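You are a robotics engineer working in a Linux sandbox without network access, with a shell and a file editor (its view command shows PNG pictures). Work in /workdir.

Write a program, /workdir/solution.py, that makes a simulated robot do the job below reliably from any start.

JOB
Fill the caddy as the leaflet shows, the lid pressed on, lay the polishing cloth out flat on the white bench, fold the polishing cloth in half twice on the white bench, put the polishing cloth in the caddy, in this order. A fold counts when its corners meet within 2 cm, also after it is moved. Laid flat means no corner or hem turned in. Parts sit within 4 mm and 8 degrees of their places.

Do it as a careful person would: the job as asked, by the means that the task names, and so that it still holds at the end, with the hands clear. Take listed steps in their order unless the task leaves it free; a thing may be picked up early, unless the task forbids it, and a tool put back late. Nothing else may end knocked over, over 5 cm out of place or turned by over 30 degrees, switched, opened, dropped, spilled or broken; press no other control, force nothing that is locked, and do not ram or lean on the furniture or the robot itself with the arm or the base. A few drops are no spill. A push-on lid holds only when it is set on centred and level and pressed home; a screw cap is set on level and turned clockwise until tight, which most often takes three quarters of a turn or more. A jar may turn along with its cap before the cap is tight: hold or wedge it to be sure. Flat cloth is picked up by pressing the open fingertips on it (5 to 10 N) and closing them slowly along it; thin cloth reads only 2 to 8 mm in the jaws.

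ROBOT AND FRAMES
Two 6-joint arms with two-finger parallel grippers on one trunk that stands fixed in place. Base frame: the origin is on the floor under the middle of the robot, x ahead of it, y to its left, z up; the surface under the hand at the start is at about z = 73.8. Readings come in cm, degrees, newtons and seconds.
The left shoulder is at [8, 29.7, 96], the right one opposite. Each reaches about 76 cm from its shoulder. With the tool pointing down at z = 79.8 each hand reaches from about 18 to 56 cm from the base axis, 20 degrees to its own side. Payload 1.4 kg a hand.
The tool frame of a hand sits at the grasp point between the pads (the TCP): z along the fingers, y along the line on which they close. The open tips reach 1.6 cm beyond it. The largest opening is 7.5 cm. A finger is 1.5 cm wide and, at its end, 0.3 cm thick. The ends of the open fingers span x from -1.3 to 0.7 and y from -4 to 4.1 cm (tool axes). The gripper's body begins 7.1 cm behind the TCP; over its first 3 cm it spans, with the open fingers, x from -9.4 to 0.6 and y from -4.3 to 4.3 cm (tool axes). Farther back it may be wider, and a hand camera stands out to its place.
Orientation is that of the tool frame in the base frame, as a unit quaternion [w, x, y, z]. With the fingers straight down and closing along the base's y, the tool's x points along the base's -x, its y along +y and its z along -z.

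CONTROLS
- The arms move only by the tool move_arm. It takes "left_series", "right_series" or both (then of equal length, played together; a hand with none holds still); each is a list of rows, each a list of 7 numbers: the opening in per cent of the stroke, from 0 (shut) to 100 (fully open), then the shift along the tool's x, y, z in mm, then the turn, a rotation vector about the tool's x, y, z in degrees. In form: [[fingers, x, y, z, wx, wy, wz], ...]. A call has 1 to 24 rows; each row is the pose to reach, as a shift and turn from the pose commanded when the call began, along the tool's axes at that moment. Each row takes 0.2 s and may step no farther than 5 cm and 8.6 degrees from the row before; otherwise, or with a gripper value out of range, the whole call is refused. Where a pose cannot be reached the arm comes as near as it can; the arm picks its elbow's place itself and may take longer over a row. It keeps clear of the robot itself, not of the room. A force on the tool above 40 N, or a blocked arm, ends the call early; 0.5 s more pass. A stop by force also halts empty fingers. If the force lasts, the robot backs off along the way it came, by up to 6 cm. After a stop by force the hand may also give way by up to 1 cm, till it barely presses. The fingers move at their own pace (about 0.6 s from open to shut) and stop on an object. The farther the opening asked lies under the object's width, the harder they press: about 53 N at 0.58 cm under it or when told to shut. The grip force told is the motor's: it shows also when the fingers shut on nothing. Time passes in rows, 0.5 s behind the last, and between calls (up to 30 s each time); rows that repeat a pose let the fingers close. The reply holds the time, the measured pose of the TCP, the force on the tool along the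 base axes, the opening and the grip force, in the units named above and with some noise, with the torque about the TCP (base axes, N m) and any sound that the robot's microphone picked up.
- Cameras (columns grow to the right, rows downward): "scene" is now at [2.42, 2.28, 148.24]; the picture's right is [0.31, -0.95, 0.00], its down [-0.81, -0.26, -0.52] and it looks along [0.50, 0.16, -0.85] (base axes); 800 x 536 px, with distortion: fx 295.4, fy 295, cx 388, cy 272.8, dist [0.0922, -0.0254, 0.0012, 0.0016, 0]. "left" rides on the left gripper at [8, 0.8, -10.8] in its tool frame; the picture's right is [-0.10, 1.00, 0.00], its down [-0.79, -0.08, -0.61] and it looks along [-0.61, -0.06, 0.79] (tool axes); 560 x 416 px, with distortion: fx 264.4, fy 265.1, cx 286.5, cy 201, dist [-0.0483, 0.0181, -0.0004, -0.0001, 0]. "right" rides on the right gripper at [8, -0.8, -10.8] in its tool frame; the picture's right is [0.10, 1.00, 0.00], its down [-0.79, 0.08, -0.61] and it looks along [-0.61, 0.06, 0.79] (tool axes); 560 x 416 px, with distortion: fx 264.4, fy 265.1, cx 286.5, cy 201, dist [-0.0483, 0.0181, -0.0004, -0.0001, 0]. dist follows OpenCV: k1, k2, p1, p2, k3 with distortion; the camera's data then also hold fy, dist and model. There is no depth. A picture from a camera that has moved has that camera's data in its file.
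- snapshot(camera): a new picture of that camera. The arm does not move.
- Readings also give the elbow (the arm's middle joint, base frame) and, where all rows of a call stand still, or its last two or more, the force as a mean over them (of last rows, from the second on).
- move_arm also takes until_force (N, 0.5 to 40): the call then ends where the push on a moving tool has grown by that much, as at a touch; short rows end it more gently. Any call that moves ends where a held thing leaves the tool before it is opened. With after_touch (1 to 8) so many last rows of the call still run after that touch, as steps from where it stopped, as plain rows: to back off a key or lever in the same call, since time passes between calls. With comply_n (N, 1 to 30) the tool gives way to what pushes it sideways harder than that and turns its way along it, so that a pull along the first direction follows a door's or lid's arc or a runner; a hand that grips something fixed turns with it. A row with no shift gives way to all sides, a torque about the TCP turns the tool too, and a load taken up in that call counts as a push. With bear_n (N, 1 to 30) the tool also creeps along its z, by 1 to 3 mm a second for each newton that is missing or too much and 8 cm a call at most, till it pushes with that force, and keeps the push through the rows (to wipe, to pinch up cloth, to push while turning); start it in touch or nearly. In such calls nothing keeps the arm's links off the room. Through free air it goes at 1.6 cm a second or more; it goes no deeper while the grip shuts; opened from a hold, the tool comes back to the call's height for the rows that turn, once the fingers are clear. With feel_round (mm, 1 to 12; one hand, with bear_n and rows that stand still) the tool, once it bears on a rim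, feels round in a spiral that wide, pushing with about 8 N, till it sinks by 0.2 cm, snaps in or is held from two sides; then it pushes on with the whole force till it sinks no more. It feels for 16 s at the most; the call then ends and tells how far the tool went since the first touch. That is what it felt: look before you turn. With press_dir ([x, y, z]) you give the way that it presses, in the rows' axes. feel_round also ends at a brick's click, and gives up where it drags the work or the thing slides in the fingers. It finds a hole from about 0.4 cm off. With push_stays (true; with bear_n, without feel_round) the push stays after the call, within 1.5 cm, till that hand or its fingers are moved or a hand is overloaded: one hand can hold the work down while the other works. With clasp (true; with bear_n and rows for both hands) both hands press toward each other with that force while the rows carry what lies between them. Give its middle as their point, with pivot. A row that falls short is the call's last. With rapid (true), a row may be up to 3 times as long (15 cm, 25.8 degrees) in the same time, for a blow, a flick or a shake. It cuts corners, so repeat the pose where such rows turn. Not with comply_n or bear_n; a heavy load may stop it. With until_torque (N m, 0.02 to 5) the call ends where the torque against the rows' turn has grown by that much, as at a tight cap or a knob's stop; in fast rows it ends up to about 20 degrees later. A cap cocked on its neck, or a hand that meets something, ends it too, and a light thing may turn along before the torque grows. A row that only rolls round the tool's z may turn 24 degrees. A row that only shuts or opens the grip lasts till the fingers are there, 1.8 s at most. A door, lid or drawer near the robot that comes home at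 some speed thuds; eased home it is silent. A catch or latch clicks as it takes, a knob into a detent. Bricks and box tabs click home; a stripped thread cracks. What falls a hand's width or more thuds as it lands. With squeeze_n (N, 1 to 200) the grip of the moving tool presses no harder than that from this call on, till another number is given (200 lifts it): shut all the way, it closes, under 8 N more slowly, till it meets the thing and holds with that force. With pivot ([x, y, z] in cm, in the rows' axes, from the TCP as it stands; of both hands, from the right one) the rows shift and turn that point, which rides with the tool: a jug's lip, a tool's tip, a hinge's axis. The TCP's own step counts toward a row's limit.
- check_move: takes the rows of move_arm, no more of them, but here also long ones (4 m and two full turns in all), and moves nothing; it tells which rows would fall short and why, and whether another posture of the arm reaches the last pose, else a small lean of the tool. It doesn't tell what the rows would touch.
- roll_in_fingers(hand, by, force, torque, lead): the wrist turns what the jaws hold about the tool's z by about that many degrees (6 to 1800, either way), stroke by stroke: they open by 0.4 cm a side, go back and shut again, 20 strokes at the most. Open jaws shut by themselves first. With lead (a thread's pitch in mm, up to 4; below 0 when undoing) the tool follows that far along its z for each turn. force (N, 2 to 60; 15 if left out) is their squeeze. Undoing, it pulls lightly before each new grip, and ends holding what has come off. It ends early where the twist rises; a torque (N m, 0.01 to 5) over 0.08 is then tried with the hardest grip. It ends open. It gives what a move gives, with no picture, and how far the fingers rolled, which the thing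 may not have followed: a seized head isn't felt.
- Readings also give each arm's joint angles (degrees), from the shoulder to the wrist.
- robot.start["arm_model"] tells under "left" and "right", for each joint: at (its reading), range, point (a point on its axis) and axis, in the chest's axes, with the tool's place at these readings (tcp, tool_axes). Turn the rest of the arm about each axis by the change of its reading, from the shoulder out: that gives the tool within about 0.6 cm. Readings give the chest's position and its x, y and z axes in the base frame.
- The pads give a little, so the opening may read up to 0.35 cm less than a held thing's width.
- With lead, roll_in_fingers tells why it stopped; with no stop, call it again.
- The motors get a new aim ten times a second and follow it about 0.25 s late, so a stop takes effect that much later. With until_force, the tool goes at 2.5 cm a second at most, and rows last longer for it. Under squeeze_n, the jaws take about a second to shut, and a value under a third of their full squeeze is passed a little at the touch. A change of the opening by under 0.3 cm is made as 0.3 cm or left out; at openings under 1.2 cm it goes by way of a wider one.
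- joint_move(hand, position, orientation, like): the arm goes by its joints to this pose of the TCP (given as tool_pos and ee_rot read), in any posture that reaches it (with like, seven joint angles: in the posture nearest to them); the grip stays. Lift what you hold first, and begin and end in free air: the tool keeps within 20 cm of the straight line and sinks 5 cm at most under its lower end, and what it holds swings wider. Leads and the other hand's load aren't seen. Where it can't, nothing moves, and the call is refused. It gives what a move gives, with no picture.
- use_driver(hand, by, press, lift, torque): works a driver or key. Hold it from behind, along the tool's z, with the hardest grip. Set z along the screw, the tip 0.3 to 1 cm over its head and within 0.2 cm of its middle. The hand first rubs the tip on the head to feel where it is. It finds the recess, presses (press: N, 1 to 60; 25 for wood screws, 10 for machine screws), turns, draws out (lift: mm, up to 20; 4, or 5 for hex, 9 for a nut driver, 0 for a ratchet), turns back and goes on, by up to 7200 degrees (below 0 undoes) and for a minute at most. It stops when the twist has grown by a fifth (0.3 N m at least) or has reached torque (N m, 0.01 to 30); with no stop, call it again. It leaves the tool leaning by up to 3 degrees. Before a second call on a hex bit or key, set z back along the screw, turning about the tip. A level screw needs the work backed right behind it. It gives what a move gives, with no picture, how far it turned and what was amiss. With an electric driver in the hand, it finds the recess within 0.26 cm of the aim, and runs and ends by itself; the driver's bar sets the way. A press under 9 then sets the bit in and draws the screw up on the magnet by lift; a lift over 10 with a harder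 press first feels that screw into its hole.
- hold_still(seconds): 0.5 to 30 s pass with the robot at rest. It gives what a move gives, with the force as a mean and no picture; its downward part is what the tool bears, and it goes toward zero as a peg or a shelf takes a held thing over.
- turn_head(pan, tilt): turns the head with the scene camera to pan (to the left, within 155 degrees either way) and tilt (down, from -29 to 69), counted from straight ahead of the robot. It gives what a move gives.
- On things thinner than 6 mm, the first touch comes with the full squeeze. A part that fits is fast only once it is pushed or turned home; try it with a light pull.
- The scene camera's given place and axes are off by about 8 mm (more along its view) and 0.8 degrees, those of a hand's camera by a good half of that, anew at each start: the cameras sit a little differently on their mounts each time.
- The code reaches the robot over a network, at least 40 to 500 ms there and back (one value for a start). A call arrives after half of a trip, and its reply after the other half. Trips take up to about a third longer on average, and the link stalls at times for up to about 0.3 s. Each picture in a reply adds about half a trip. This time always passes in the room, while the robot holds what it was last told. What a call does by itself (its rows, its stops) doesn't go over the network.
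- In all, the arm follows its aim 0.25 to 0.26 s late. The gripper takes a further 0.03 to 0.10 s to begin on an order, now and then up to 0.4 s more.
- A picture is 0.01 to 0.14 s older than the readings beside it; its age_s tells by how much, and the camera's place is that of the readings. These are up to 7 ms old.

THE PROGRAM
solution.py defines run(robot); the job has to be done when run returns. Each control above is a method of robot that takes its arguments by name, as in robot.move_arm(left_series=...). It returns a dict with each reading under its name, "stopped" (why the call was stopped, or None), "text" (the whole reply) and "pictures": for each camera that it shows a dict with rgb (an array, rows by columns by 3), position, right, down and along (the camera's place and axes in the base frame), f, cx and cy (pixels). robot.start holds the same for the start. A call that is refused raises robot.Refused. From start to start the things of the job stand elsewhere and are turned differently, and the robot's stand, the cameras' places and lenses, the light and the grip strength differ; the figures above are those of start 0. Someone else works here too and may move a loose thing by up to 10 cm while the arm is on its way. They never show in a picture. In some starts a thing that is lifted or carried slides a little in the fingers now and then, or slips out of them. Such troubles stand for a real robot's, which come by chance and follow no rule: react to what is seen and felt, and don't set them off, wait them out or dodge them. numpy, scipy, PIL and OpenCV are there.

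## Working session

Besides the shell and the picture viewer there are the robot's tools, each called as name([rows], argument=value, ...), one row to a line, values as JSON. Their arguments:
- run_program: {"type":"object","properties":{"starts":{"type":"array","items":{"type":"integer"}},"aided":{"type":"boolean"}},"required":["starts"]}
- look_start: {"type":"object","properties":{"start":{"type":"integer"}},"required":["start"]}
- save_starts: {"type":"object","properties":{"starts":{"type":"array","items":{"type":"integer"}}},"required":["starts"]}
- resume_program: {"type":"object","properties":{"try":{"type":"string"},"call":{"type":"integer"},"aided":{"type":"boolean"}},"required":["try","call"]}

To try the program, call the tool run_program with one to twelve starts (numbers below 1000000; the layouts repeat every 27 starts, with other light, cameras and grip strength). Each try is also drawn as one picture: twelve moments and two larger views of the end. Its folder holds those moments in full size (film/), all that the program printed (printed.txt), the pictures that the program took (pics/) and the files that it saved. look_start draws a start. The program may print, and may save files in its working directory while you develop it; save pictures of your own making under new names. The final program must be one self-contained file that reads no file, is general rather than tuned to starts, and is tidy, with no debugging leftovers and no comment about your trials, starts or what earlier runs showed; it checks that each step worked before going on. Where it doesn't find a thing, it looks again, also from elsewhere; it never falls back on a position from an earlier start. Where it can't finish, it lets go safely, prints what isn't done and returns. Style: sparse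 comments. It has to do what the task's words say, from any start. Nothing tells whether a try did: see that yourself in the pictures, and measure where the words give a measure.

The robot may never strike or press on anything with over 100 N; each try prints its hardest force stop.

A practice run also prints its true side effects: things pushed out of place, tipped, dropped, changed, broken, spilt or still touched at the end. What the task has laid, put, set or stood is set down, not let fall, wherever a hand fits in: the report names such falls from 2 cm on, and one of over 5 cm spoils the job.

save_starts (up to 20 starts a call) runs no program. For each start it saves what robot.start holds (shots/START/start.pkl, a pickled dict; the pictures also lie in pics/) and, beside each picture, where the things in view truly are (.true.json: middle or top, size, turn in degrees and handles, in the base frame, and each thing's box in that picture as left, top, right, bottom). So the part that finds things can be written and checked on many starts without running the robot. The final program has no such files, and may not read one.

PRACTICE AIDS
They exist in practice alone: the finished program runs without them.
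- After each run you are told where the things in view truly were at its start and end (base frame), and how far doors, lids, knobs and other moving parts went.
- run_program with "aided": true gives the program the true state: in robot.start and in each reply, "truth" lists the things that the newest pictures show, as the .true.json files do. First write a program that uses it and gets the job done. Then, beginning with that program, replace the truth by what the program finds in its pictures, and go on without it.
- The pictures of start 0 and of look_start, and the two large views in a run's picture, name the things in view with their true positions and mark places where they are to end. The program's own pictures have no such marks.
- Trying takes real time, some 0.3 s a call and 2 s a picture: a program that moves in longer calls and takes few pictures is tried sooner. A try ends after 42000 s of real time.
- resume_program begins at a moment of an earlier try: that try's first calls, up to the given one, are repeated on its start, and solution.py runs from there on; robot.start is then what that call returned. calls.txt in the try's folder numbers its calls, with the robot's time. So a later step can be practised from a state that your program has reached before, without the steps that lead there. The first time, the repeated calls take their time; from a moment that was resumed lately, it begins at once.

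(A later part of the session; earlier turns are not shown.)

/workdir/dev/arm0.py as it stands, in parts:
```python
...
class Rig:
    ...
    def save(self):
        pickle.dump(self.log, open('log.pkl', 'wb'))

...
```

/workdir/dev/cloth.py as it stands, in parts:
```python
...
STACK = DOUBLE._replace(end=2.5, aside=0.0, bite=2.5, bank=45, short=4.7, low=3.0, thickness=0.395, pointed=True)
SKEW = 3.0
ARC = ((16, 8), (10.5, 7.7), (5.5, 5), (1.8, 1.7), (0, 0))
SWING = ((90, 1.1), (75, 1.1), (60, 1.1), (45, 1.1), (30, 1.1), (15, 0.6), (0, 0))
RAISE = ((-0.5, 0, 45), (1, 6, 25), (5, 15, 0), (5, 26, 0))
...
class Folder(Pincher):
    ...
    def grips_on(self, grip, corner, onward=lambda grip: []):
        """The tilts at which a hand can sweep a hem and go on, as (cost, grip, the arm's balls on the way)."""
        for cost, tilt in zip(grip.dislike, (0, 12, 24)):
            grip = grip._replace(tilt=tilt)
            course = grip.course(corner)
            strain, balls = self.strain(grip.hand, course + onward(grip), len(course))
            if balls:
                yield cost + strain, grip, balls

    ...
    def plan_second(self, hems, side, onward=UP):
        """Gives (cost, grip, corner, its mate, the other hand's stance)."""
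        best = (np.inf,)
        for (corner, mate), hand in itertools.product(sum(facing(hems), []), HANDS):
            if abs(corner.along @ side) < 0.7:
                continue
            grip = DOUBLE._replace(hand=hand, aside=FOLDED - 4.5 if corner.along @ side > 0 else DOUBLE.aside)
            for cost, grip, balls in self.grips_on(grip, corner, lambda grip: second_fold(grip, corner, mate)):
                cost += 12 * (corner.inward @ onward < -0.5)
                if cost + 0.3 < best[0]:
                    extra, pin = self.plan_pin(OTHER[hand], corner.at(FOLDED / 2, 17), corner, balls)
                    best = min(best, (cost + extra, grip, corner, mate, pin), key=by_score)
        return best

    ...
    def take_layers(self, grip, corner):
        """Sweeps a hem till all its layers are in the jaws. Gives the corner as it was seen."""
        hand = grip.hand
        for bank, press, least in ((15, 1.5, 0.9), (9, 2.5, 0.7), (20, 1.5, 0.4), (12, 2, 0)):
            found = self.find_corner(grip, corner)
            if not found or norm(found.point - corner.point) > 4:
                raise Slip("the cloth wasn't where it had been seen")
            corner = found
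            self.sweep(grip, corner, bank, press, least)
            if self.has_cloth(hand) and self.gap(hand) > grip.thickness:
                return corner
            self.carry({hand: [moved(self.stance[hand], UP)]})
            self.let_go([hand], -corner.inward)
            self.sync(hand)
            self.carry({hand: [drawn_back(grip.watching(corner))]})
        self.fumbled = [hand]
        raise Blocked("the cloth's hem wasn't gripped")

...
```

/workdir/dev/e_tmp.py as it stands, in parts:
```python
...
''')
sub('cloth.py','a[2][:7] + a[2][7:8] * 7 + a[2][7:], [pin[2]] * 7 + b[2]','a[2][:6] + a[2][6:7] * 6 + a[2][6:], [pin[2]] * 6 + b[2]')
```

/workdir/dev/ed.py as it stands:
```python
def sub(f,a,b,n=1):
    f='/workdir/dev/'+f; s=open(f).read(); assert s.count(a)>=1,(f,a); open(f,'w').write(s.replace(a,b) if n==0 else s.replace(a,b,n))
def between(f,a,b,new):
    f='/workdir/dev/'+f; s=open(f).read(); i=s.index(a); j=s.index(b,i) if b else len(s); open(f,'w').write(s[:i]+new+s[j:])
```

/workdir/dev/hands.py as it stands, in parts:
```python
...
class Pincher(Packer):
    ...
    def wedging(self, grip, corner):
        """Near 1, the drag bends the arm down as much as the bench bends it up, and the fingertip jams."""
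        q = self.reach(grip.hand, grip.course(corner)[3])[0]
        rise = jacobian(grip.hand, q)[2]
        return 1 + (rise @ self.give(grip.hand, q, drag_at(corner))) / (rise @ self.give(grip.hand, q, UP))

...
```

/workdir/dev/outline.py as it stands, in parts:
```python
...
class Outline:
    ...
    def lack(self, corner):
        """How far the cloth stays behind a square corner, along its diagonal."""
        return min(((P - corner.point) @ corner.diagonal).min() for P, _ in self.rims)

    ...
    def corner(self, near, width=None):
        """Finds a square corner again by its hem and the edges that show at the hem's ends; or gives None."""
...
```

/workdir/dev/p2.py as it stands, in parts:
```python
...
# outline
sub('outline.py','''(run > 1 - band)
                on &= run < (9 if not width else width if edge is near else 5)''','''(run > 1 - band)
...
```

```bash
cd /workdir/dev && cat > e1.py <<'EOF'
from ed import *
sub('cloth.py', "((15, 1.5, 0.9), (9, 2.5, 0.7), (20, 1.5, 0.4), (12, 2, 0))", "((15, 3.5, 0.9), (22, 3, 0.7), (10, 4.5, 0.4), (18, 2, 0))")
sub('cloth.py', "SKEW = 3.0", "SKEW = 1.5")
sub('cloth.py', "SWING = ((90, 1.1), (75, 1.1), (60, 1.1), (45, 1.1), (30, 1.1), (15, 0.6), (0, 0))", "SWING = ((90, 1.6), (75, 1.8), (60, 1.8), (45, 1.8), (30, 1.7), (15, 1.2), (0, 0))")
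sub('cloth.py', "FOLDED - 4.5 if", "FOLDED - 3.6 if")
sub('cloth.py', "                yield cost + strain, grip, balls", "                yield cost + strain + max(0, 40 * self.wedging(grip, corner) - tilt) / 5, grip, balls")
sub('outline.py', "return min(((P - corner.point) @ corner.diagonal).min() for P, _ in self.rims)", "return min((((P - corner.point) @ corner.diagonal).min() for P, _ in self.rims), default=np.inf)")
EOF
python e1.py; cat t31.py; cat body.py | sed -n 1,200p
```

```text
from t6 import *
import lib
exec(open('cdbg.py').read())
def lay(s):
    for k in range(6):
        if os.path.exists(f'/workdir/shots/{s+27*k}/start.pkl'):
            r=fake(s+27*k)
            if 'caddy' in r.world.on: break
    r.__class__=Folder;r.wary=0;r.fumbled=[];r.heap=r.heap[:0]
    for n in PARTS: r.world.put(n,r.seat(n),on='caddy')
    return r
def chain_plan(r,S):
    c,*p=r.plan_first(square_hems(S,CLOTH_SIDE));out=' F1 %.1f '%c
    if c>1e9: return out
    out+=_plan(p);M={g.hand:m for g,_,m in p[0]};side=-M['left'].inward
    c,*p=r.plan_second(hems_of(np.array([M['left'].at(0,FOLDED),M['right'].at(0,FOLDED),M['right'].point,M['left'].point])),side);out+=' |F2 %.1f '%c
    if c>1e9: return out
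    out+=_plan(p);m=p[2];loose=Corner(m.at(FOLDED,0),-m.along,m.inward) if m.along@side>0 else m
    c,*p=r.plan_stow(loose)
    if c>5:
        b,*sh=r.plan_shove(loose);out+=' |%.1f shove %.1f'%(c,b)
        if b+1<c:
            (h,w),=sh[0].items();out+=' %s %d %s'%(h[0],sh[1],(w[-1]-w[0])[:2].astype(int));loose=loose.swung(sh[1],w[0,:3]).shifted((w[-1]-w[0])[:3]);c,*p=r.plan_stow(loose)
    return out+' |stow %.1f '%c+(_plan(p) if c<1e9 else '')
if __name__=='__main__':
  for s in map(int,sys.argv[1:]):
    r=lay(s);t=time.time();lib.dbg=lambda k,*a:k=='site' and globals().update(SC=a[1]);S=r.site=r.find_site()
    print(s,'%.1f'%SC,S[:2,3].astype(int),round(heading(S[:3,0])),'%.0fs'%(time.time()-t),chain_plan(r,S),'%.0fs'%(time.time()-t),flush=True)


# ---------------------------------------------------------------- the robot's body

STROKE = 7.5
FINGER_OUTLINE = np.array([[0.77, 1.96, -4.86], [0.7, 0.67, -1.58], [0.64, 0.13, 1.55], [0.0, 0, 1.37],
                           [-0.65, 0, 1.26], [-2.12, 0, -0.54], [-4.02, 0, -3.57]])
FINGER_BODY = np.array([[x, y, z] for z, far, thick in (
    (1.4, -0.65, 0.3), (0.6, -1.25, 0.4), (-0.3, -2.0, 0.5), (-1.3, -2.6, 0.7), (-2.4, -3.3, 1.05),
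    (-3.6, -4.05, 1.5), (-5.2, -5.1, 2.15), (-7.1, -6.2, 2.3))
    for x in np.linspace(0.72, far, 3 if z > -2 else 5) for y in (0, thick)])
FINGER_SLIDE = np.vstack([rectangle([-4.3, 0.3, z], [5.1, 2.2]) for z in (-6.8, -9.5)])
PALM = np.array([[x, y, z] for x in np.linspace(-9.4, 0.7, 6) for y in np.linspace(-4.3, 4.3, 5)
                 for z in (-6.9, -10.2) if z > -8 or abs(y) > 4])
CAMERA_SIZE = 1.6
SHELF = Box([23.5, 81, 4])
SHELF_AT = np.array([3.5, 0, 85.6])
BALL = unit([[a, b, c] for a in (-1, 0, 1) for b in (-1, 0, 1) for c in (-1, 0, 1) if a or b or c])


def both_fingers(points, gap):
    return [(points + [0, gap / 2, 0]) * [1, s, 1] for s in (1, -1)]


def gripper_parts(gap):
    return both_fingers(FINGER_BODY, gap) + both_fingers(FINGER_SLIDE, gap) + [PALM]


def tip_drop(R, gap=0.0):
    """How far the lowest point of the fingers lies below the TCP."""
    return -(np.vstack(both_fingers(FINGER_OUTLINE[2:], gap)) @ R[2, :3]).min()


def limbs(hand, q):
    """Upper arm, elbow, forearm, wrist, two motors, camera stalk and camera as (end, end, radius)."""
    T, (shoulder, elbow, fore, wrist) = chain(hand, q)
    bend = elbow + rot_z(q[0]) @ rot_y(q[1] + q[2] - 90) @ [5, 0, 5.5]
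    motor, foot, lens = apply(T, [[-4.4, 0, -11], [-2, 0, -12.5], [8.6, 0.8 * SIDE[hand], -11.6]])
    knuckle = wrist + rot_z(q[0]) @ rot_y(sum(q[1:4]) - 90) @ [-1, 0, 5.5]
    return [(shoulder, elbow, 4.2), (elbow, bend, 5.4), (bend, fore, 4.6), (fore, wrist, 4.8), (wrist, knuckle, 3.4),
            (wrist, motor, 3.4), (foot, lens, 0.8), (lens, lens, CAMERA_SIZE)]


def limb_balls(hand, q):
    a, b, radius = (np.array(v) for v in zip(*limbs(hand, q)))
    t = np.linspace(0, 1, 5)[:, None]
    return (a[:, None] + t * (b - a)[:, None]).reshape(-1, 3), np.repeat(radius, len(t))


def arm_balls(hand, q):
    """Arm and hand as balls, with the gap that the robot keeps between the arms' links."""
    centres, radii = limb_balls(hand, q)
    radii[:25] += np.repeat([1, 1, 1, 1, 2], 5)
    return np.c_[np.vstack([centres, apply(fk(hand, q), [[-4.4, 0, -8], [-1, 0, -2]])]), np.r_[radii, 5.5, 2.5]]


def apart(a, b):
    return (spatial.distance.cdist(a[:, :3], b[:, :3]) - a[:, 3:] - b[:, 3]).min()


def bent(q, least):
    """The same posture with the elbow bent at least so far."""
    return q + max(0, least - q[2]) * np.array([0, -0.5, 1, -0.5, 0, 0])


def row_share(hand, a, b):
    """The step between two sets of joint readings, as a share of the longest row."""
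    step = untwist(inv(fk(hand, a)) @ fk(hand, b))
    return max(norm(step[:3]) / 5.0, norm(step[3:]) / 8.6)


class Trouble(Exception):
    """The job can't go on."""


class Slip(Trouble):
    """A step went wrong and may be tried again."""


class Blocked(Slip):
    """A step can't be done with things lying as they do."""


class Arms:
    """Drives the soft joints. Friction makes each trail its order by a slack, which is learnt on the way."""

    STIFFNESS = np.array([1.3, 1.25, 1.3, 0.37, 0.25, 0.25])

    def __init__(self, robot):
        self.robot = robot
        self.q, self.heard = {}, []
        self.synced = dict.fromkeys(HANDS, False)
        self.read(robot.start)
        self.order = dict(self.q)
        self.way = {hand: np.zeros(6) for hand in HANDS}
        self.lag = {hand: np.c_[np.zeros(6), [0.26, 0.88, 0.56, 0.5, 0.48, 0.38]] for hand in HANDS}
        self.doubt = {hand: np.tile(np.diag([0.1, 0.02]), (6, 1, 1)) for hand in HANDS}
        self.grip = {hand: self.gap(hand) if self.state[hand + "_finger_force"] < 5 else 0.0 for hand in HANDS}

    def read(self, reply):
        if "left_tool_pos" in reply:
            self.state = reply
            for hand in HANDS:
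                R = Rotation.from_quat(np.roll(reply[hand + "_ee_rot"], -1)).as_matrix()
                self.q[hand] = ik(hand, pose(R, reply[hand + "_tool_pos"]), False)
                self.synced[hand] &= not self.overstretched(hand)
        if reply.get("heard"):
            self.heard.append(str(reply["heard"]))
        return reply

    def gap(self, hand):
        return self.state[hand + "_finger_gap"]

    def overstretched(self, hand):
        return self.state[hand + "_joint angles"][3] < 10

    def sync(self, hand):
        """Makes the commanded pose a known one, with the elbow up; for a hand in free air."""
        if not self.synced[hand]:
            q = bent(self.q[hand], 30 * self.overstretched(hand))
            T, side = fk(hand, q), SIDE[hand]
            try:
                reply = self.robot.joint_move(hand=hand, position=T[:3, 3].tolist(),
                                              orientation=np.roll(Rotation.from_matrix(T[:3, :3]).as_quat(), 1).tolist(),
                                              like=np.r_[-side * q[0], q[1], 0, q[2:4], 90 + side * q[4], -side * q[5]].tolist())
            except self.robot.Refused:
                return
            self.read(reply)
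            self.order[hand], self.way[hand], self.synced[hand] = q, np.zeros(6), not reply["stopped"]
            self.lag[hand][:, 0] = 0

    def play(self, orders, **options):
        """Plays each hand's (joint orders, opening) rows together. Gives why they ended early, if so."""
        rows = {hand: [(self.order[hand], self.grip[hand])] for hand in orders}
        for k in range(max(map(len, orders.values()))):
            goal = {hand: series[min(k, len(series) - 1)] for hand, series in orders.items()}
            for count in itertools.count(2):
                steps = {hand: np.linspace(rows[hand][-1][0], goal[hand][0], count) for hand in orders}
                if all(row_share(hand, a, b) < 0.93 for hand, qs in steps.items() for a, b in zip(qs, qs[1:])):
                    break
            for hand, qs in steps.items():
                rows[hand] += [(q, goal[hand][1]) for q in qs[1:]]
        scale = np.repeat([10, 1], 3)
        for first in range(1, max(map(len, rows.values())), 24):
            series = {}
            for hand in orders:
                back = inv(fk(hand, self.order[hand]))
                part = rows[hand][first:first + 24]
                series[hand + "_series"] = [
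                    np.r_[np.clip(100 * grip / STROKE, 0, 100), untwist(back @ fk(hand, q)) * scale].tolist()
                    for q, grip in part]
                self.order[hand], self.grip[hand] = part[-1]
            reply = self.read(self.robot.move_arm(**series, **options))
            why = reply["stopped"] or next((f"short: {v}" for k, v in reply.items() if "out of reach" in k), None)
            if why:
                self.synced = dict.fromkeys(HANDS, False)
                for hand in orders:
                    self.order[hand], self.way[hand] = self.q[hand], np.zeros(6)
                return why
        return None

    def follow(self, paths, free=True, push=0.0, **options):
        """Makes the joints themselves follow the rows; learns from where they end up if the hand is free."""
        orders, moved, start = {}, {}, dict(self.q)
        for hand, path in paths.items():
            at, (sag, slack) = self.q[hand], self.lag[hand].T
            orders[hand], moved[hand] = [], np.zeros(6, bool)
            for (q, grip), force in zip(path, push * np.ones((len(path), 3))):
                going = np.abs(q - at) > 0.04
                self.way[hand] = np.where(going, np.sign(q - at), self.way[hand])
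                at = np.where(going, q, at)
                moved[hand] |= going
                lead = self.way[hand] * slack * np.where(moved[hand], 1, 0.7) + self.give(hand, q, force)
                orders[hand].append((at + sag + lead, grip))
        why = self.play(orders, **options)
        for hand, path in paths.items() if free and not why else []:
            miss, P = path[-1][0] - self.q[hand], self.doubt[hand]
            drift = 0.012 + min(0.003 * norm(self.q[hand] - start[hand]), 0.08) if self.synced[hand] else 1.0
            P += np.array([0.3, 1, 1, 1, 0.4, 0.4])[:, None, None] * np.diag([drift, 0.0003])
            H = np.c_[np.ones(6), self.way[hand]] * moved[hand][:, None]
            spread = (P @ H[..., None])[..., 0]
            gain = spread / ((spread * H).sum(1, keepdims=True) + 0.04 + 0.2 * (self.q[hand][2] < 40))
            self.lag[hand] = np.clip(self.lag[hand] + gain * np.clip(miss, -2.5, 2.5)[:, None], [-3, 0], [3, 1.5])
            self.synced[hand] &= np.abs(miss).max() < 4
            P -= gain[..., None] * spread[:, None]
        dbg("follow", self, paths, why)
        return why

    def give(self, hand, q, force):
        return np.degrees(jacobian(hand, q)[:3].T) @ force / 100 / self.STIFFNESS

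    def pushing(self, hand, q, force):
        """The orders with which the tool, held at q, pushes with this force."""
        give, (sag, slack) = self.give(hand, q, force), self.lag[hand].T
        return q + sag + give + slack * np.clip(give, -1, 1) * 0.6
```

```bash
cd /workdir/dev && python build.py job opt >/dev/null; (python t31.py 13 25 26 > /tmp/a.txt 2>&1 & python t31.py 0 16 17 > /tmp/b.txt 2>&1; wait); cat /tmp/a.txt /tmp/b.txt | cut -c1-330; python - <<'EOF'
from PIL import Image
import os
ims=[]
for s in (13,25,26,0,16,17):
    p=f'/workdir/shots/{s}/pics/000_scene.png'
    ims.append(Image.open(p).convert('RGB').resize((600,402)))
W=Image.new('RGB',(1800,804))
for i,m in enumerate(ims): W.paste(m,(600*(i%3),402*(i//3)))
W.save('/workdir/v/a.png')
EOF
```

```text
13 15.6 [46 18] 0 19s  F1 5.4 l t12 r t24 pin t36 tow 12 |F2 1.9 l t24 a11 at [35 33] in -90 pin t35 |inf shove 2.7 l -83 [-4  0] |stow 0.6 r t0 a0 at [32  3] in 96 pin t46 26s
25 33.5 [44 25] 4 12s  F1 7.2 l t12 r t24 pin t36 tow 12 |F2 0.2 l t12 a11 at [32 39] in -86 pin t35 |inf shove 2.8 l -88 [ 0 -4] |stow 0.5 r t12 a0 at [35  5] in 95 pin t46 19s
26 65.8 [ 40 -31] 36 65s  F1 inf  66s
0 27.8 [47 25] -1 14s  F1 7.7 l t12 r t24 pin t36 tow 16 |F2 2.0 l t0 a11 at [32 40] in -91 pin t35 |inf shove 4.0 l -53 [-4 -4] |stow 0.4 r t12 a0 at [33  3] in 125 pin t46 20s
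16 13.1 [46 20] 4 17s  F1 3.6 l t12 r t24 pin t36 tow 16 |F2 2.5 l t12 a11 at [30 34] in -86 pin t24 |inf shove 3.0 l -90 [ 0 -4] |stow 1.6 r t0 a0 at [32  0] in 93 pin t46 30s
17 22.1 [57 10] -6 3s  F1 9.6 l t12 r t24 pin t36 tow 16 |F2 6.5 l t24 a11 at [44 26] in -96 pin t24 |inf shove 3.1 l -96 [ 4 -4] |stow 0.5 r t12 a0 at [44 -5] in 77 pin t46 8s
```

View /workdir/v/a.png

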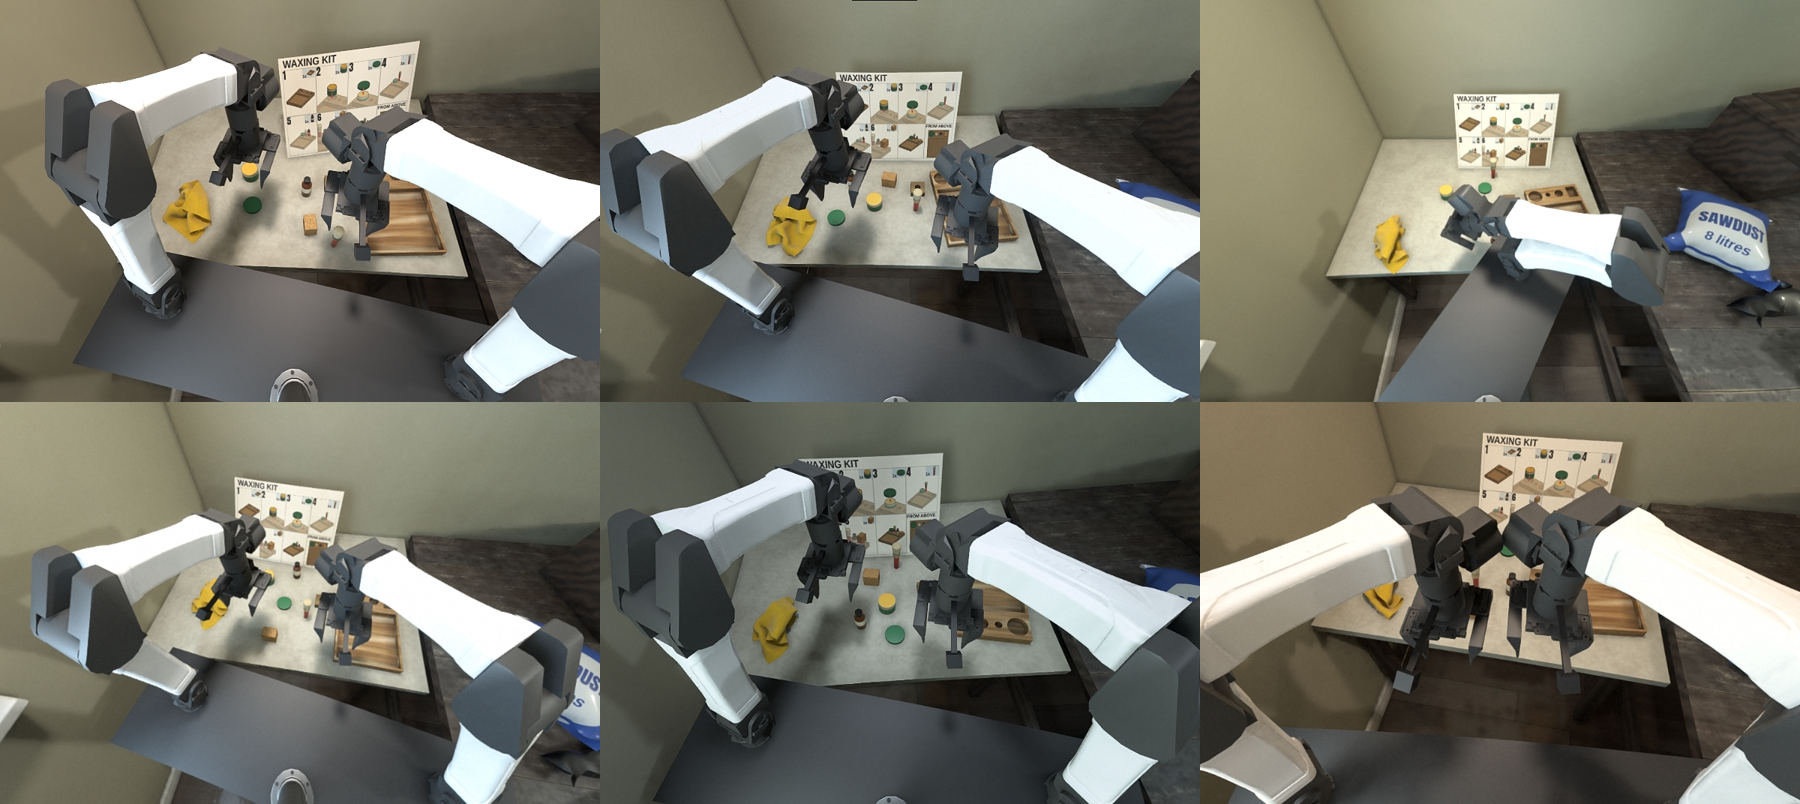

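```bash
cd /workdir/dev && cat parts.py
```

```text
# ---------------------------------------------------------------- filling the caddy

PAD = np.array([0.0, 0.0, 0.9])
TIPS_AT = {"tin": 2.85, "lid": 0.22, "brush": 8.3, "flask": 3.5, "cork": 2.95}
LID_SEAT, LID_RIM = 3.5, 0.82
TILTS = (-24, -12, 0, 12, 24, 34, 42, 49)
LYING_TILTS = (-140, -120, -100, -80, -60, -40, 40, 60, 80, 100, 120, 140)
SURE = {"caddy": 0.7, "tin": 0.55, "lid": 0.62, "brush": 0.52, "flask": 0.52, "cork": 0.68, "stand": 0.68}


class Grasp:
    """The tool's pose in a part's axes, and the part's width there."""

    def __init__(self, name, azimuth, tilt):
        shape, R = SHAPES[name], tool_axes(azimuth, tilt)
        self.azimuth, self.tilt = azimuth, tilt
        self.T = pose(R, np.r_[-(R @ PAD)[:2], TIPS_AT[name] + tip_drop(R)])
        self.width = 2 * (np.abs(R[:2, 1]) @ shape.half[:2] if isinstance(shape, Box) else shape.radius)
        self.opening = min(self.width + 2.0, STROKE)


class Packer(Rig):
    def unfold(self, hand, goal):
        """Takes a folded arm's camera round its own shoulder, reaching out no farther than is needed."""
        for _ in range(8):
            q = self.q[hand]
            way = through(q, np.r_[goal[0], q[1:3], 5, 0, 0], goal - [0, 0, 0, 20, 0, 0])
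            if q[2] < 150 or not self.go(hand, thinned(hand, way, 0.4)):
                return
            self.go(hand, [self.q[hand] - [0, 0, 0, 4, 0, 0]])

    def find_room(self):
        """Draws the arms in, then finds the bench and the leaflet."""
        pan, tilt = self.state["head pan, tilt"]
        ways = {}
        for hand in HANDS:
            tucked = np.array([pan + 5 * SIDE[hand], -48, 100, 80, 0, 0])
            self.unfold(hand, tucked)
            T = self.tool(hand)
            rise = self.line(hand, shifted(T, UP * max(0, 96 - T[2, 3])), 3, ease=False)
            ways[hand] = [(q, self.grip[hand]) for q in thinned(hand, [*rise, *through(rise[-1], tucked)])]
        self.follow(ways)
        for hand in HANDS:
            self.sync(hand)
        for turn in (0, -12, 12, 0):
            if turn or "bench" in self.world.slot:
                self.read(self.robot.turn_head(pan=pan + turn, tilt=tilt))
            view = self.look()
            level = 74.0
            self.world.reset("bench", find_bench(view, level) + [level], [1.5, 1.5, 1.5, 1.0])
            if self.observe(view, "bench", 0.6) >= 0.6:
                break
        else:
            raise Trouble("the bench wasn't found")
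        self.balance(view)
        score, T = find_leaflet(view, self.bench)
        if score > 0.35:
            self.world.put("leaflet", T)
        self.survey()

    def calibrate(self, hand):
        """Learns where a hand truly is by looking at the things that the head has seen."""
        self.park([OTHER[hand]])
        things = [self.world.place(name)[:3, 3] for name in self.world.riders(None) if name != "leaflet"]
        middle, count = np.mean(things, 0), 0
        for aside, far in ((0, 32), (-14, 28), (10, 28), (0, 40), (-20, 40)):
            if self.peer(hand, middle + self.bench[:3, 1] * aside, far):
                view = self.look(hand)
                support = self.world.observe_all(view)
                dbg("calibrate", self, hand, support, self.world.joint_error(hand, self.q[hand]))
                if support >= 0.25:
                    count += 1
                    for name in ["bench"] + self.world.riders(None):
                        if name == "bench" or (name != "leaflet" and self.in_sight(view, name) > 0.5):
                            self.observe(view, name, 0.6)
            if count == 2:
                return

    def track(self, view, name):
        """Finds a thing on the bench afresh; forgets it if its place shows empty."""
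        world = self.world
        taken = [(other, world.place(other)) for other in world.riders(None)
                 if other == "caddy" != name or {name, other} == {"stand", "cork"}]
        score, T = find_thing(view, name, self.bench, taken)
        if name in PARTS and name != "lid" and score < 0.74:
            lying = find_thing(view, name, self.bench, taken, True)
            score, T = lying if lying[0] > score + 0.08 else (score, T)
        dbg("track", self, view, name, score, T)
        if score < SURE[name]:
            if name in PARTS and name in world.on and self.in_sight(view, name) > 0.7:
                world.forget(name)
            return False
        upright = T[2, 2] > 0.9
        spin = 0.0 if upright and isinstance(SHAPES[name], Lathe) else 4.0
        same = name in world.on and world.on[name] is None
        if same:
            d = untwist(inv(world.place(name)) @ T)
            period = {"cork": 180, "stand": 90}.get(name, 360)
            same = norm(d[:3]) < 1.5 and abs(wrap(norm(d[3:]), period)) < 12
        if same:
            world.loosen(name, [0.12, 0.12, 0, 0, 0, spin / 6])
        else:
            world.put(name, T if spin else pose(p=T[:3, 3]), [1.0, 1.0, 0, 0, 0, spin])
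        if self.observe(view, name) < 0.5 and same:
            world.put(name, T if spin else pose(p=T[:3, 3]), [1.0, 1.0, 0, 0, 0, spin])
            self.observe(view, name)
        return True

    def survey(self, wanted=("caddy",)):
        """Looks over the bench with the head; for what is missing, with the arms elsewhere and then from the hands."""
        def missing():
            return [name for name in wanted if name not in self.world.on]

        unseen = plane_grid(self.bench @ pose(p=[-13, 0, 0]), (20, 45), 5).reshape(-1, 3)
        for attempt in range(3):
            self.park(watch=unseen)
            view = self.look()
            self.scan(view, missing() if attempt else ("caddy",) + PARTS + ("stand",))
            if not attempt:
                self.heap = heap_points(view, self.bench, ~self.cover(view, "bench"))
            unseen = unseen[~view.shows(view.project(unseen))]
            if not missing() or not len(unseen):
                break
        for hand, aside in (("right", -22), ("left", 18), ("right", 0), ("left", 0), ("right", -36)):
            if missing():
                self.park([OTHER[hand]])
                if self.peer(hand, apply(self.bench, [-16, aside, 0])):
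                    view = self.look(hand)
                    self.world.observe_all(view)
                    self.scan(view, missing())
        if missing():
            raise Trouble(f"the {missing()[0]} wasn't found")

    def scan(self, view, names):
        for name in names:
            if self.world.on.get(name) is None:
                self.track(view, name)

    def peer(self, hand, point, far=30.0):
        """Points a hand's camera at a spot."""
        qs, cost = [], []
        ahead = heading(point - arm_root(hand))
        for tilt in (-30, -15, 0, 15):
            for turn in (-50, -25, 0, 25, 50):
                R = tool_axes(ahead + turn, tilt)
                q = self.solve(hand, pose(R, point - R @ apply(self.world.mount(hand), [0, -0.25 * far, far])))
                if q is not None:
                    qs.append(q)
                    cost.append(abs(tilt + 15) + 0.4 * abs(turn))
        cost = np.array(cost) + 1e3 * (self.room(hand, qs, STROKE) < 2) if qs else [1e3]
        return np.min(cost) < 1e3 and not self.travel(hand, qs[np.argmin(cost)], STROKE)

    # Planning

    def seat(self, name, turn=0.0):
        """Where a part belongs, turned about its axis."""
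        if name == "lid":
            return self.world.place("tin") @ pose(rot_z(turn), UP * LID_SEAT)
        return self.world.place("caddy") @ pose(rot_z(turn), [POCKET[name], POCKET_ROW, CADDY_FLOOR])

    def holds(self, name, T, tilts, taking):
        """How good each (hand, tilt, azimuth) is for taking or leaving the part at T."""
        shape, found = SHAPES[name], {}
        for hand in HANDS:
            trials = {}
            for tilt in tilts:
                for azimuth in range(0, 360, 90 if isinstance(shape, Box) else 10):
                    grasp = Grasp(name, azimuth, tilt)
                    tool = T @ grasp.T
                    if abs(tool[2, 1]) > 0.1 or tool[2, 2] > -0.4:
                        continue
                    qs = [self.solve(hand, shifted(tool, UP * z)) for z in (-0.5, 4.0)]
                    if qs[0] is not None and qs[1] is not None:
                        gap = round(grasp.opening if taking else grasp.width + 0.7, 1)
                        trials.setdefault(gap, []).append((tilt, azimuth, self.solve(hand, tool, False), qs[1]))
            for gap, entries in trials.items():
                skip = [name, OTHER[hand]] + ["tin"] * (name == "lid" and not taking)
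                low, high = (self.room(hand, [e[k] for e in entries], gap, skip=skip) for k in (2, 3))
                for (tilt, azimuth, q, above), room in zip(entries, np.minimum(low, high)):
                    slack = np.min([np.minimum(v - JOINT_MIN, JOINT_MAX - v) for v in (q, above)])
                    if room > 0.25:
                        found[hand, tilt, azimuth] = (-3 * max(0, 1.5 - room) ** 2 - 0.03 * max(0, 10 - slack) ** 2
                                                      - (tilt / 45) ** 2 - (q[4] / 90) ** 2 - (q[5] / 130) ** 2)
        return found

    def transfer(self, name, takes, leaves):
        """The best way to take and leave with one grasp: (score, hand, grasp, turn at the end)."""
        period = 180 if isinstance(SHAPES[name], Box) else 1
        ends = {}
        for (hand, tilt, azimuth), score in leaves.items():
            key = (hand, tilt, azimuth % period)
            ends[key] = max(ends.get(key, (-np.inf, 0)), (score, azimuth))
        best = (-np.inf,)
        for (hand, tilt, azimuth), score in takes.items():
            end, final = ends.get((hand, tilt, azimuth % period), (-np.inf, 0))
            if score + end > best[0]:
                best = (score + end, hand, Grasp(name, azimuth, tilt), final - azimuth)
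        return best

    def free_spots(self, name, count):
        spots = plane_grid(self.bench @ pose(p=[-15, -4, 0]), (13, 28), 2.0).reshape(-1, 3)
        free = np.minimum(*(self.distance(spots + UP * z, [name]) for z in (1, 4)))
        reach = np.max([np.abs(norm(spots[:, :2] - arm_root(hand)[:2]) - 38) for hand in HANDS], 0)
        chosen = []
        for k in np.argsort(0.2 * reach - free):
            if free[k] > SHAPES[name].radius + 1.5 and all(norm(spots[k] - other) > 9 for other in chosen):
                chosen.append(spots[k])
        return chosen[:count]

    def plan(self, name):
        """The next move of a part: (hand, grasp, turn, bench pose or None for its seat)."""
        T = self.world.place(name)
        tilts = TILTS if T[2, 2] > 0.9 else (-62, -54, -46, 54, 60, 66)
        takes = self.holds(name, T, tilts, True)
        leaves = self.holds(name, self.seat(name), TILTS, False)
        best = self.transfer(name, takes, leaves) + (None,)
        if best[0] < -5:
            for spot in self.free_spots(name, 7):
                for turn in range(0, 180, 30) if isinstance(SHAPES[name], Box) else [0]:
                    relay = pose(rot_z(turn), spot)
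                    first = self.transfer(name, takes, self.holds(name, relay, tilts, False))
                    if first[0] - 2 > best[0]:
                        score = first[0] - 2 + max(self.transfer(name, self.holds(name, relay, TILTS, True), leaves)[0], -40)
                        best = max(best, (score, *first[1:], relay), key=by_score)
        if np.isinf(best[0]) and T[2, 2] < 0.9:
            takes = self.holds(name, T, LYING_TILTS, True)
            for spot, hand in itertools.product(self.free_spots(name, 3), HANDS):
                R = rot_z(heading(arm_root(hand) - spot) - heading(T[:3, 2])) @ T[:3, :3]
                relay = pose(R, np.r_[spot[:2] - R[:2, 2] * SHAPES[name].height / 2, T[2, 3]])
                score, *move = self.transfer(name, takes, self.holds(name, relay, LYING_TILTS, False))
                best = max(best, (score - norm(spot - arm_root(hand)), *move, relay), key=by_score)
        dbg("plan", self, name, best, len(takes), len(leaves))
        if not np.isfinite(best[0]) or not leaves:
            raise Blocked(f"no hand can bring the {name} to its place")
        return best[1:]

    # Handling

    def sight(self, hand, name):
        """Looks at a loose part from close by. False if it isn't where it was thought to be."""
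        view = self.look(hand)
        before = self.world.place(name)
        self.world.loosen(name, [0.15, 0.15, 0, 0, 0, 1.0 * (isinstance(SHAPES[name], Box) or before[2, 2] < 0.9)])
        for other in self.world.riders(None):
            if other in ("leaflet", name) or self.in_sight(view, other) < 0.6:
                continue
            if norm(self.world.place(other)[:3, 3] - before[:3, 3]) < 14 + SHAPES[other].radius:
                if self.observe(view, other) < 0.35:
                    self.track(view, other)
        if self.observe(view, name) < 0.5 and not self.track(view, name):
            return False
        d = untwist(inv(before) @ self.world.place(name))
        return norm(d[:3]) < 2.5 and norm(d[3:]) < 15

    def pick(self, hand, name, grasp):
        world = self.world

        def goal(over):
            T = world.place(name) @ grasp.T
            T = shifted(T, UP * max(0, world.level + 0.2 + tip_drop(T) - T[2, 3]))
            top = apply(world.place(name), SHAPES[name].corners)[:, 2].max()
            return T if over is None else shifted(T, UP * (top + over + tip_drop(T) - T[2, 3]))

        self.park([OTHER[hand]])
        if self.travel(hand, goal(3.5), grasp.opening) or not self.sight(hand, name):
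            raise Slip(f"the {name} wasn't where it had been seen")
        for _ in range(3):
            if self.glide(hand, goal(1.0)) or not self.sight(hand, name):
                raise Slip(f"the {name} has moved")
            if norm((self.tool(hand) - goal(1.0))[:2, 3]) < 0.45:
                break
        if self.room(hand, [self.solve(hand, goal(None), False)], grasp.opening, skip=[name])[0] < 0:
            raise Slip(f"something stands in the way of the {name}")
        why = self.glide(hand, goal(None), 0.8, free=False)
        for _ in range(2):
            if not why and norm((self.tool(hand) - goal(None))[:3, 3] * [1, 1, 2 if name == "lid" else 1]) > 0.25:
                why = self.glide(hand, goal(None), 0.5, free=False)
        dbg("at", self, hand, "grasp", goal(None))
        if not why:
            self.jaws(hand, 0.0, 3, squeeze_n=200)
        if why or abs(self.gap(hand) - grasp.width + 0.25) > 0.7:
            self.jaws(hand, grasp.opening)
            self.glide(hand, shifted(self.tool(hand), UP * 6))
            raise Slip(f"the {name} wasn't gripped")
        tool = self.tool(hand)
        T = world.place(name)
        middle = apply(inv(tool) @ T, UP * grasp.T[2, 3])
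        boxy = isinstance(SHAPES[name], Box)
        self.doubt[hand][1:4, 0, 0] += 0.15
        world.put(name, shifted(T, -tool[:3, 1] * middle[1]), [0.25, 0.2, 0.15, 1.5, 1.5, 4.0 if boxy else 1.5], hand)
        self.glide(hand, shifted(tool, UP * 1.6), 0.8)
        self.see_held(self.look(hand), name)

    def see_held(self, view, name):
        hand, world = view.hand, self.world
        if self.gap(hand) > 1.0:
            for doubt, need in (([0.04, 0.02, 0.04, 0.2, 0.5, 0.2], 0.52), ([0.5, 0.1, 0.5, 1.5, 8, 1.5], 0.45)):
                world.loosen(name, doubt)
                if self.observe(view, name, need) >= need:
                    return
        raise Slip(f"the {name} has slipped")

    def see_seat(self, view, name):
        world = self.world
        for doubt in ([0.02, 0.02, 0, 0, 0, 0.1], [0.7, 0.7, 0, 0, 0, 3]):
            world.loosen("caddy", doubt)
            if self.observe(view, "caddy", 0.5) >= 0.5:
                if name == "lid":
                    self.observe(view, "tin", 0.6)
                return True
        return False

    def tool_for(self, hand, name, T):
        """The tool's pose that brings the held part to T; a round part keeps the jaws' own turn."""
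        held = inv(self.tool(hand)) @ self.world.place(name)
        return T @ inv(held)

    def align(self, hand, name, turn, height):
        """Holds the part over its seat, by eye."""
        for attempt in range(7):
            why = self.glide(hand, self.tool_for(hand, name, shifted(self.seat(name, turn), UP * height)), 0.7)
            view = self.look(hand)
            self.see_held(view, name)
            if why or not self.see_seat(view, name):
                return False
            miss = untwist(inv(shifted(self.seat(name, turn), UP * height)) @ self.world.place(name))
            dbg("align", self, name, miss)
            if norm(miss[:3]) > 2.5:
                return False
            if norm(miss[:2]) < 0.07 + 0.012 * attempt and abs(miss[2]) < 0.3 and norm(miss[3:]) < 1.5:
                break
        return True

    def bring(self, hand, name, turn, height):
        """Carries the part to just over its seat, also if the caddy has been moved meanwhile."""
        for _ in range(3):
            over = self.tool_for(hand, name, shifted(self.seat(name, turn), UP * (height + 1.8)))
            if norm((self.world.tool(hand, self.solve(hand, over, False)) - over)[:3, 3]) > 1:
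                break
            self.travel(hand, over)
            view = self.look(hand)
            self.see_held(view, name)
            if self.see_seat(view, name) and self.align(hand, name, turn, height):
                return
            self.glide(hand, shifted(self.tool(hand), UP * 4))
            if not any(self.track(self.look(camera), "caddy") for camera in (None, hand)):
                break
        raise Slip(f"the place for the {name} wasn't reached")

    def lower(self, hand, name, T):
        """Lowers the held part toward T. Gives how far above it has stayed."""
        self.glide(hand, self.tool_for(hand, name, T), 0.4, free=False)
        return self.world.place(name)[2, 3] - T[2, 3]

    def enter(self, hand, name, turn):
        """Lowers the part's foot into its pocket. Where it stands on the rim instead, that tells its true height."""
        def sunk(x):
            return CADDY_TOP - (inv(self.world.place("caddy", x)) @ self.world.place(name, x))[2:3, 3]

        for depth in (0.7, 1.0):
            self.lower(hand, name, shifted(self.seat(name, turn), UP * (POCKET_DEPTH - depth)))
            view = self.look(hand)
            self.see_held(view, name)
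            self.see_seat(view, name)
            dbg("align", self, name + " in", untwist(inv(self.seat(name, turn)) @ self.world.place(name)))
            if sunk(self.world.x)[0] > 0.55:
                return True
        self.world.learn(sunk, self.world.keys_of(view) + ["bench", name], [0.15])
        return False

    def insert(self, hand, name, turn):
        for _ in range(6):
            self.bring(hand, name, turn, POCKET_DEPTH + 0.35)
            for push, enough in ((0.15, 0.2), (0.6, 0.3), (1.2, 0.5)) if self.enter(hand, name, turn) else ():
                if self.lower(hand, name, shifted(self.seat(name, turn), -UP * push)) - push < enough:
                    return self.release(hand, name, self.seat(name, turn), "caddy")
            rise = self.seat(name)[2, 3] + POCKET_DEPTH + 1 - self.world.place(name)[2, 3]
            self.glide(hand, shifted(self.tool(hand), UP * rise))
        raise Slip(f"the {name} didn't go into its pocket")

    def press(self, hand, forces):
        """Pushes straight down, harder and harder, till something snaps home."""
        q = self.q[hand]
        for force in forces:
            order = self.pushing(hand, q, -UP * force)
            why = self.play({hand: [(between, self.grip[hand]) for between in np.linspace(self.order[hand], order, 4)[1:]]})
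            dbg("say", self, hand, f"press {force}")
            if why or self.snapped() or norm((fk(hand, q) - fk(hand, self.q[hand]))[:2, 3]) > 0.8:
                break
        q = self.q[hand]
        self.play({hand: [(self.pushing(hand, q, -UP * share * force), self.grip[hand]) for share in (0.6, 0.25, 0)]})
        self.way[hand] = np.zeros(6)
        return self.snapped()

    def snapped(self):
        return any("snap" in sound or "click" in sound for sound in self.heard)

    def cap(self, hand, turn):
        """Sets the lid on the tin, a little aside each time till it sinks over the rim, and presses it home."""
        outward = heading(self.seat("lid")[:3, 3] - arm_root(hand))
        for aside, way in ((0, 0), (0.17, 180), (0.17, 0), (0.3, 180), (0.2, 110), (0.2, 250), (0.3, 0), (0, 0)):
            self.bring(hand, "lid", turn, LID_RIM + 0.3)
            seat = self.seat("lid", turn)
            self.heard = []
            for height in (LID_RIM + 0.15, 0.3):
                self.lower(hand, "lid", shifted(seat, toward(outward + way) * aside + UP * height))
            self.press(hand, [4])
            above = self.world.place("lid")[2, 3] - seat[2, 3]
            dbg("lid above", self, above)
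            if self.snapped() or (above < 0.47 and self.press(hand, range(10, 35, 6))):
                return self.release(hand, "lid", seat, "caddy")
            self.glide(hand, shifted(self.tool(hand), UP * 2), 0.7)
        raise Slip("the lid didn't snap home")

    def release(self, hand, name, T, on=None):
        boxy = isinstance(SHAPES[name], Box)
        self.jaws(hand, min(self.gap(hand) + 1.0, STROKE), 3)
        self.world.put(name, T, [0.1, 0.1, 0.05, 0.5, 0.5, 2.0 * boxy] if on else [0.4, 0.4, 0, 0, 0, 3.0 * boxy], on)
        self.doubt[hand][1:4, 0, 0] += 0.15
        tool = self.tool(hand)
        top = apply(T, SHAPES[name].corners)[:, 2].max()
        self.glide(hand, shifted(tool, UP * (top + 2.5 + tip_drop(tool) - tool[2, 3])), 1.0)

    def set_down(self, hand, name, T):
        self.travel(hand, self.tool_for(hand, name, shifted(T, UP * 2.0)))
        with contextlib.suppress(Slip):
            self.see_held(self.look(hand), name)
        self.land(hand, name, T)

    def land(self, hand, name, T):
        self.lower(hand, name, shifted(T, UP * 0.7))
        for push in np.arange(0.1, 1.6, 0.35):
            if self.lower(hand, name, shifted(T, -UP * push)) > 0.3:
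                break
        self.release(hand, name, T)

    def seated(self, hand, name):
        """Whether the part is seen to sit in its place."""
        for camera in (hand, None):
            view = self.look(camera)
            self.see_seat(view, None)
            self.world.loosen(name, [0.1, 0.1, 0.25, 2, 2, 0])
            if self.observe(view, name, 0.45) >= 0.45:
                miss = inv(self.seat(name)) @ self.world.place(name)
                dbg("align", self, name + " seated", untwist(miss))
                return norm(miss[:3, 3]) < 0.4 and miss[2, 2] > np.cos(np.radians(8))
            self.park()
        self.world.forget(name)
        return False

    def unload(self):
        """After a mishap: puts down what a hand may still hold."""
        for name, hand in [(name, hand) for hand in HANDS for name in self.world.riders(hand)]:
            if self.gap(hand) > 1.0:
                tool, here = self.tool(hand), self.world.place(name)
                R = rot_vec(np.degrees(np.cross(here[:3, 2], UP)) * (here[2, 2] > 0.9)) @ here[:3, :3]
                drop = -(SHAPES[name].corners @ R[2]).min()
                for spot in sorted(self.free_spots(name, 6), key=lambda spot: norm(spot - here[:3, 3])):
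                    T = pose(rot_z(heading(spot - arm_root(hand)) - heading(tool[:3, 3] - arm_root(hand))) @ R, spot + UP * drop)
                    q = self.solve(hand, self.tool_for(hand, name, T))
                    if q is not None and self.room(hand, [q], self.gap(hand) + 1)[0] > 0.3:
                        self.set_down(hand, name, T)
                        break
                else:
                    self.land(hand, name, pose(here[:3, :3], np.r_[here[:2, 3], self.world.level + drop]))
            self.world.forget(name)

    def fit(self, name):
        """Brings one part to its place and sees that it sits there."""
        for _ in range(9):
            if name not in self.world.on:
                self.survey(("caddy", name))
            try:
                hand, grasp, turn, relay = self.plan(name)
                self.pick(hand, name, grasp)
                if relay is not None:
                    self.set_down(hand, name, relay @ pose(rot_z(turn)))
                    continue
                if name == "lid":
                    self.cap(hand, turn)
                else:
                    self.insert(hand, name, turn)
                if self.seated(hand, name):
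                    return
            except Slip as slip:
                dbg("slip", self, slip)
                self.unload()
                self.survey(("caddy", name))
        raise Trouble(f"the {name} isn't in its place")
```

```bash
cd /workdir/dev && ls -d /workdir/*/ | head -20; cat lg; ls /workdir/tries 2>/dev/null | tail -15
```

```text
/workdir/dev/
/workdir/pics/
/workdir/runs/
/workdir/shots/
/workdir/start0/
/workdir/v/
#!/bin/bash
# lg run start from to [exclude]
d=$(ls -d /workdir/runs/$(printf %03d $1)_start$2* | head -1)
awk -v a=$3 -v b=$4 '$1+0>=a&&$1+0<=b' $d/log.txt | grep -v "${5:-zzzz}" | cut -c1-${6:-130} | tr -s ' '
```

```bash
cd /workdir/dev && grep -n "slip\|plan" /workdir/runs/127_start184*/log.txt | cut -c1-150 | tail -22; echo; grep -n "slip\|plan" /workdir/runs/127_start181*/log.txt | cut -c1-150 | head -30; cat t6.py
```

```text
519:265 365s SLIP the flask has slipped
556:290 422s SLIP the flask has slipped
590:312 472s SLIP the flask has slipped
628:337 530s SLIP the flask has slipped
666:363 587s SLIP the flask has slipped
704:389 646s SLIP the flask has slipped
744:415 702s SLIP the flask has slipped
from lib import *
def fake(s):
    d=pickle.load(open(f'/workdir/shots/{s}/start.pkl','rb'));th=things(s)
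    class R: start=d
    r=Packer.__new__(Packer);Arms.__init__(r,R);r.world=w=World({});w.q=r.q;tb=th['white bench_top']
    w.reset('bench',[*tb['top'][:2],tb['yaw']+90,tb['top'][2]],[.1]*4)
    for n,N in NAMES.items():
        if N in th: w.put(n,pose(rot_z(th[N]['yaw']*(n in('caddy','cork','stand'))),[*th[N]['centre'][:2],w.level]))
    if 'stand' not in w.on: w.put('stand',r.bench@pose(p=[-7,-13,0]))
    w.put('leaflet',r.bench@pose(p=[10,-7,0]))
    c=np.array(th['polishing cloth']['centre']) if 'polishing cloth' in th else None
    r.heap=np.zeros((0,3)) if c is None else c+np.random.default_rng(0).uniform(-1,1,(40,3))*[7,4,0]
    return r
if __name__=='__main__':
  def dbg(k,*a):
    global out
    if k=='plan':
        b=a[2];out+=' | %s %.1f'%(a[1],b[0])+(' %s t%d%s'%(b[1][0],b[2].tilt,' RELAY' if b[4] is not None else '') if len(b)>2 else ' (%d,%d)'%a[3:5])
  import lib;lib.dbg=dbg
  for s in map(int,sys.argv[1:]):
    r=fake(s);out='';t=time.time()
    if 'caddy' not in r.world.on: print(s,'no caddy');continue
    for n in PARTS:
        if n in r.world.on:
            try: r.plan(n)
            except Trouble as e: pass
        r.world.put(n,r.seat(n),on='caddy')
    print(s,out,'%.0fs'%(time.time()-t))
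```

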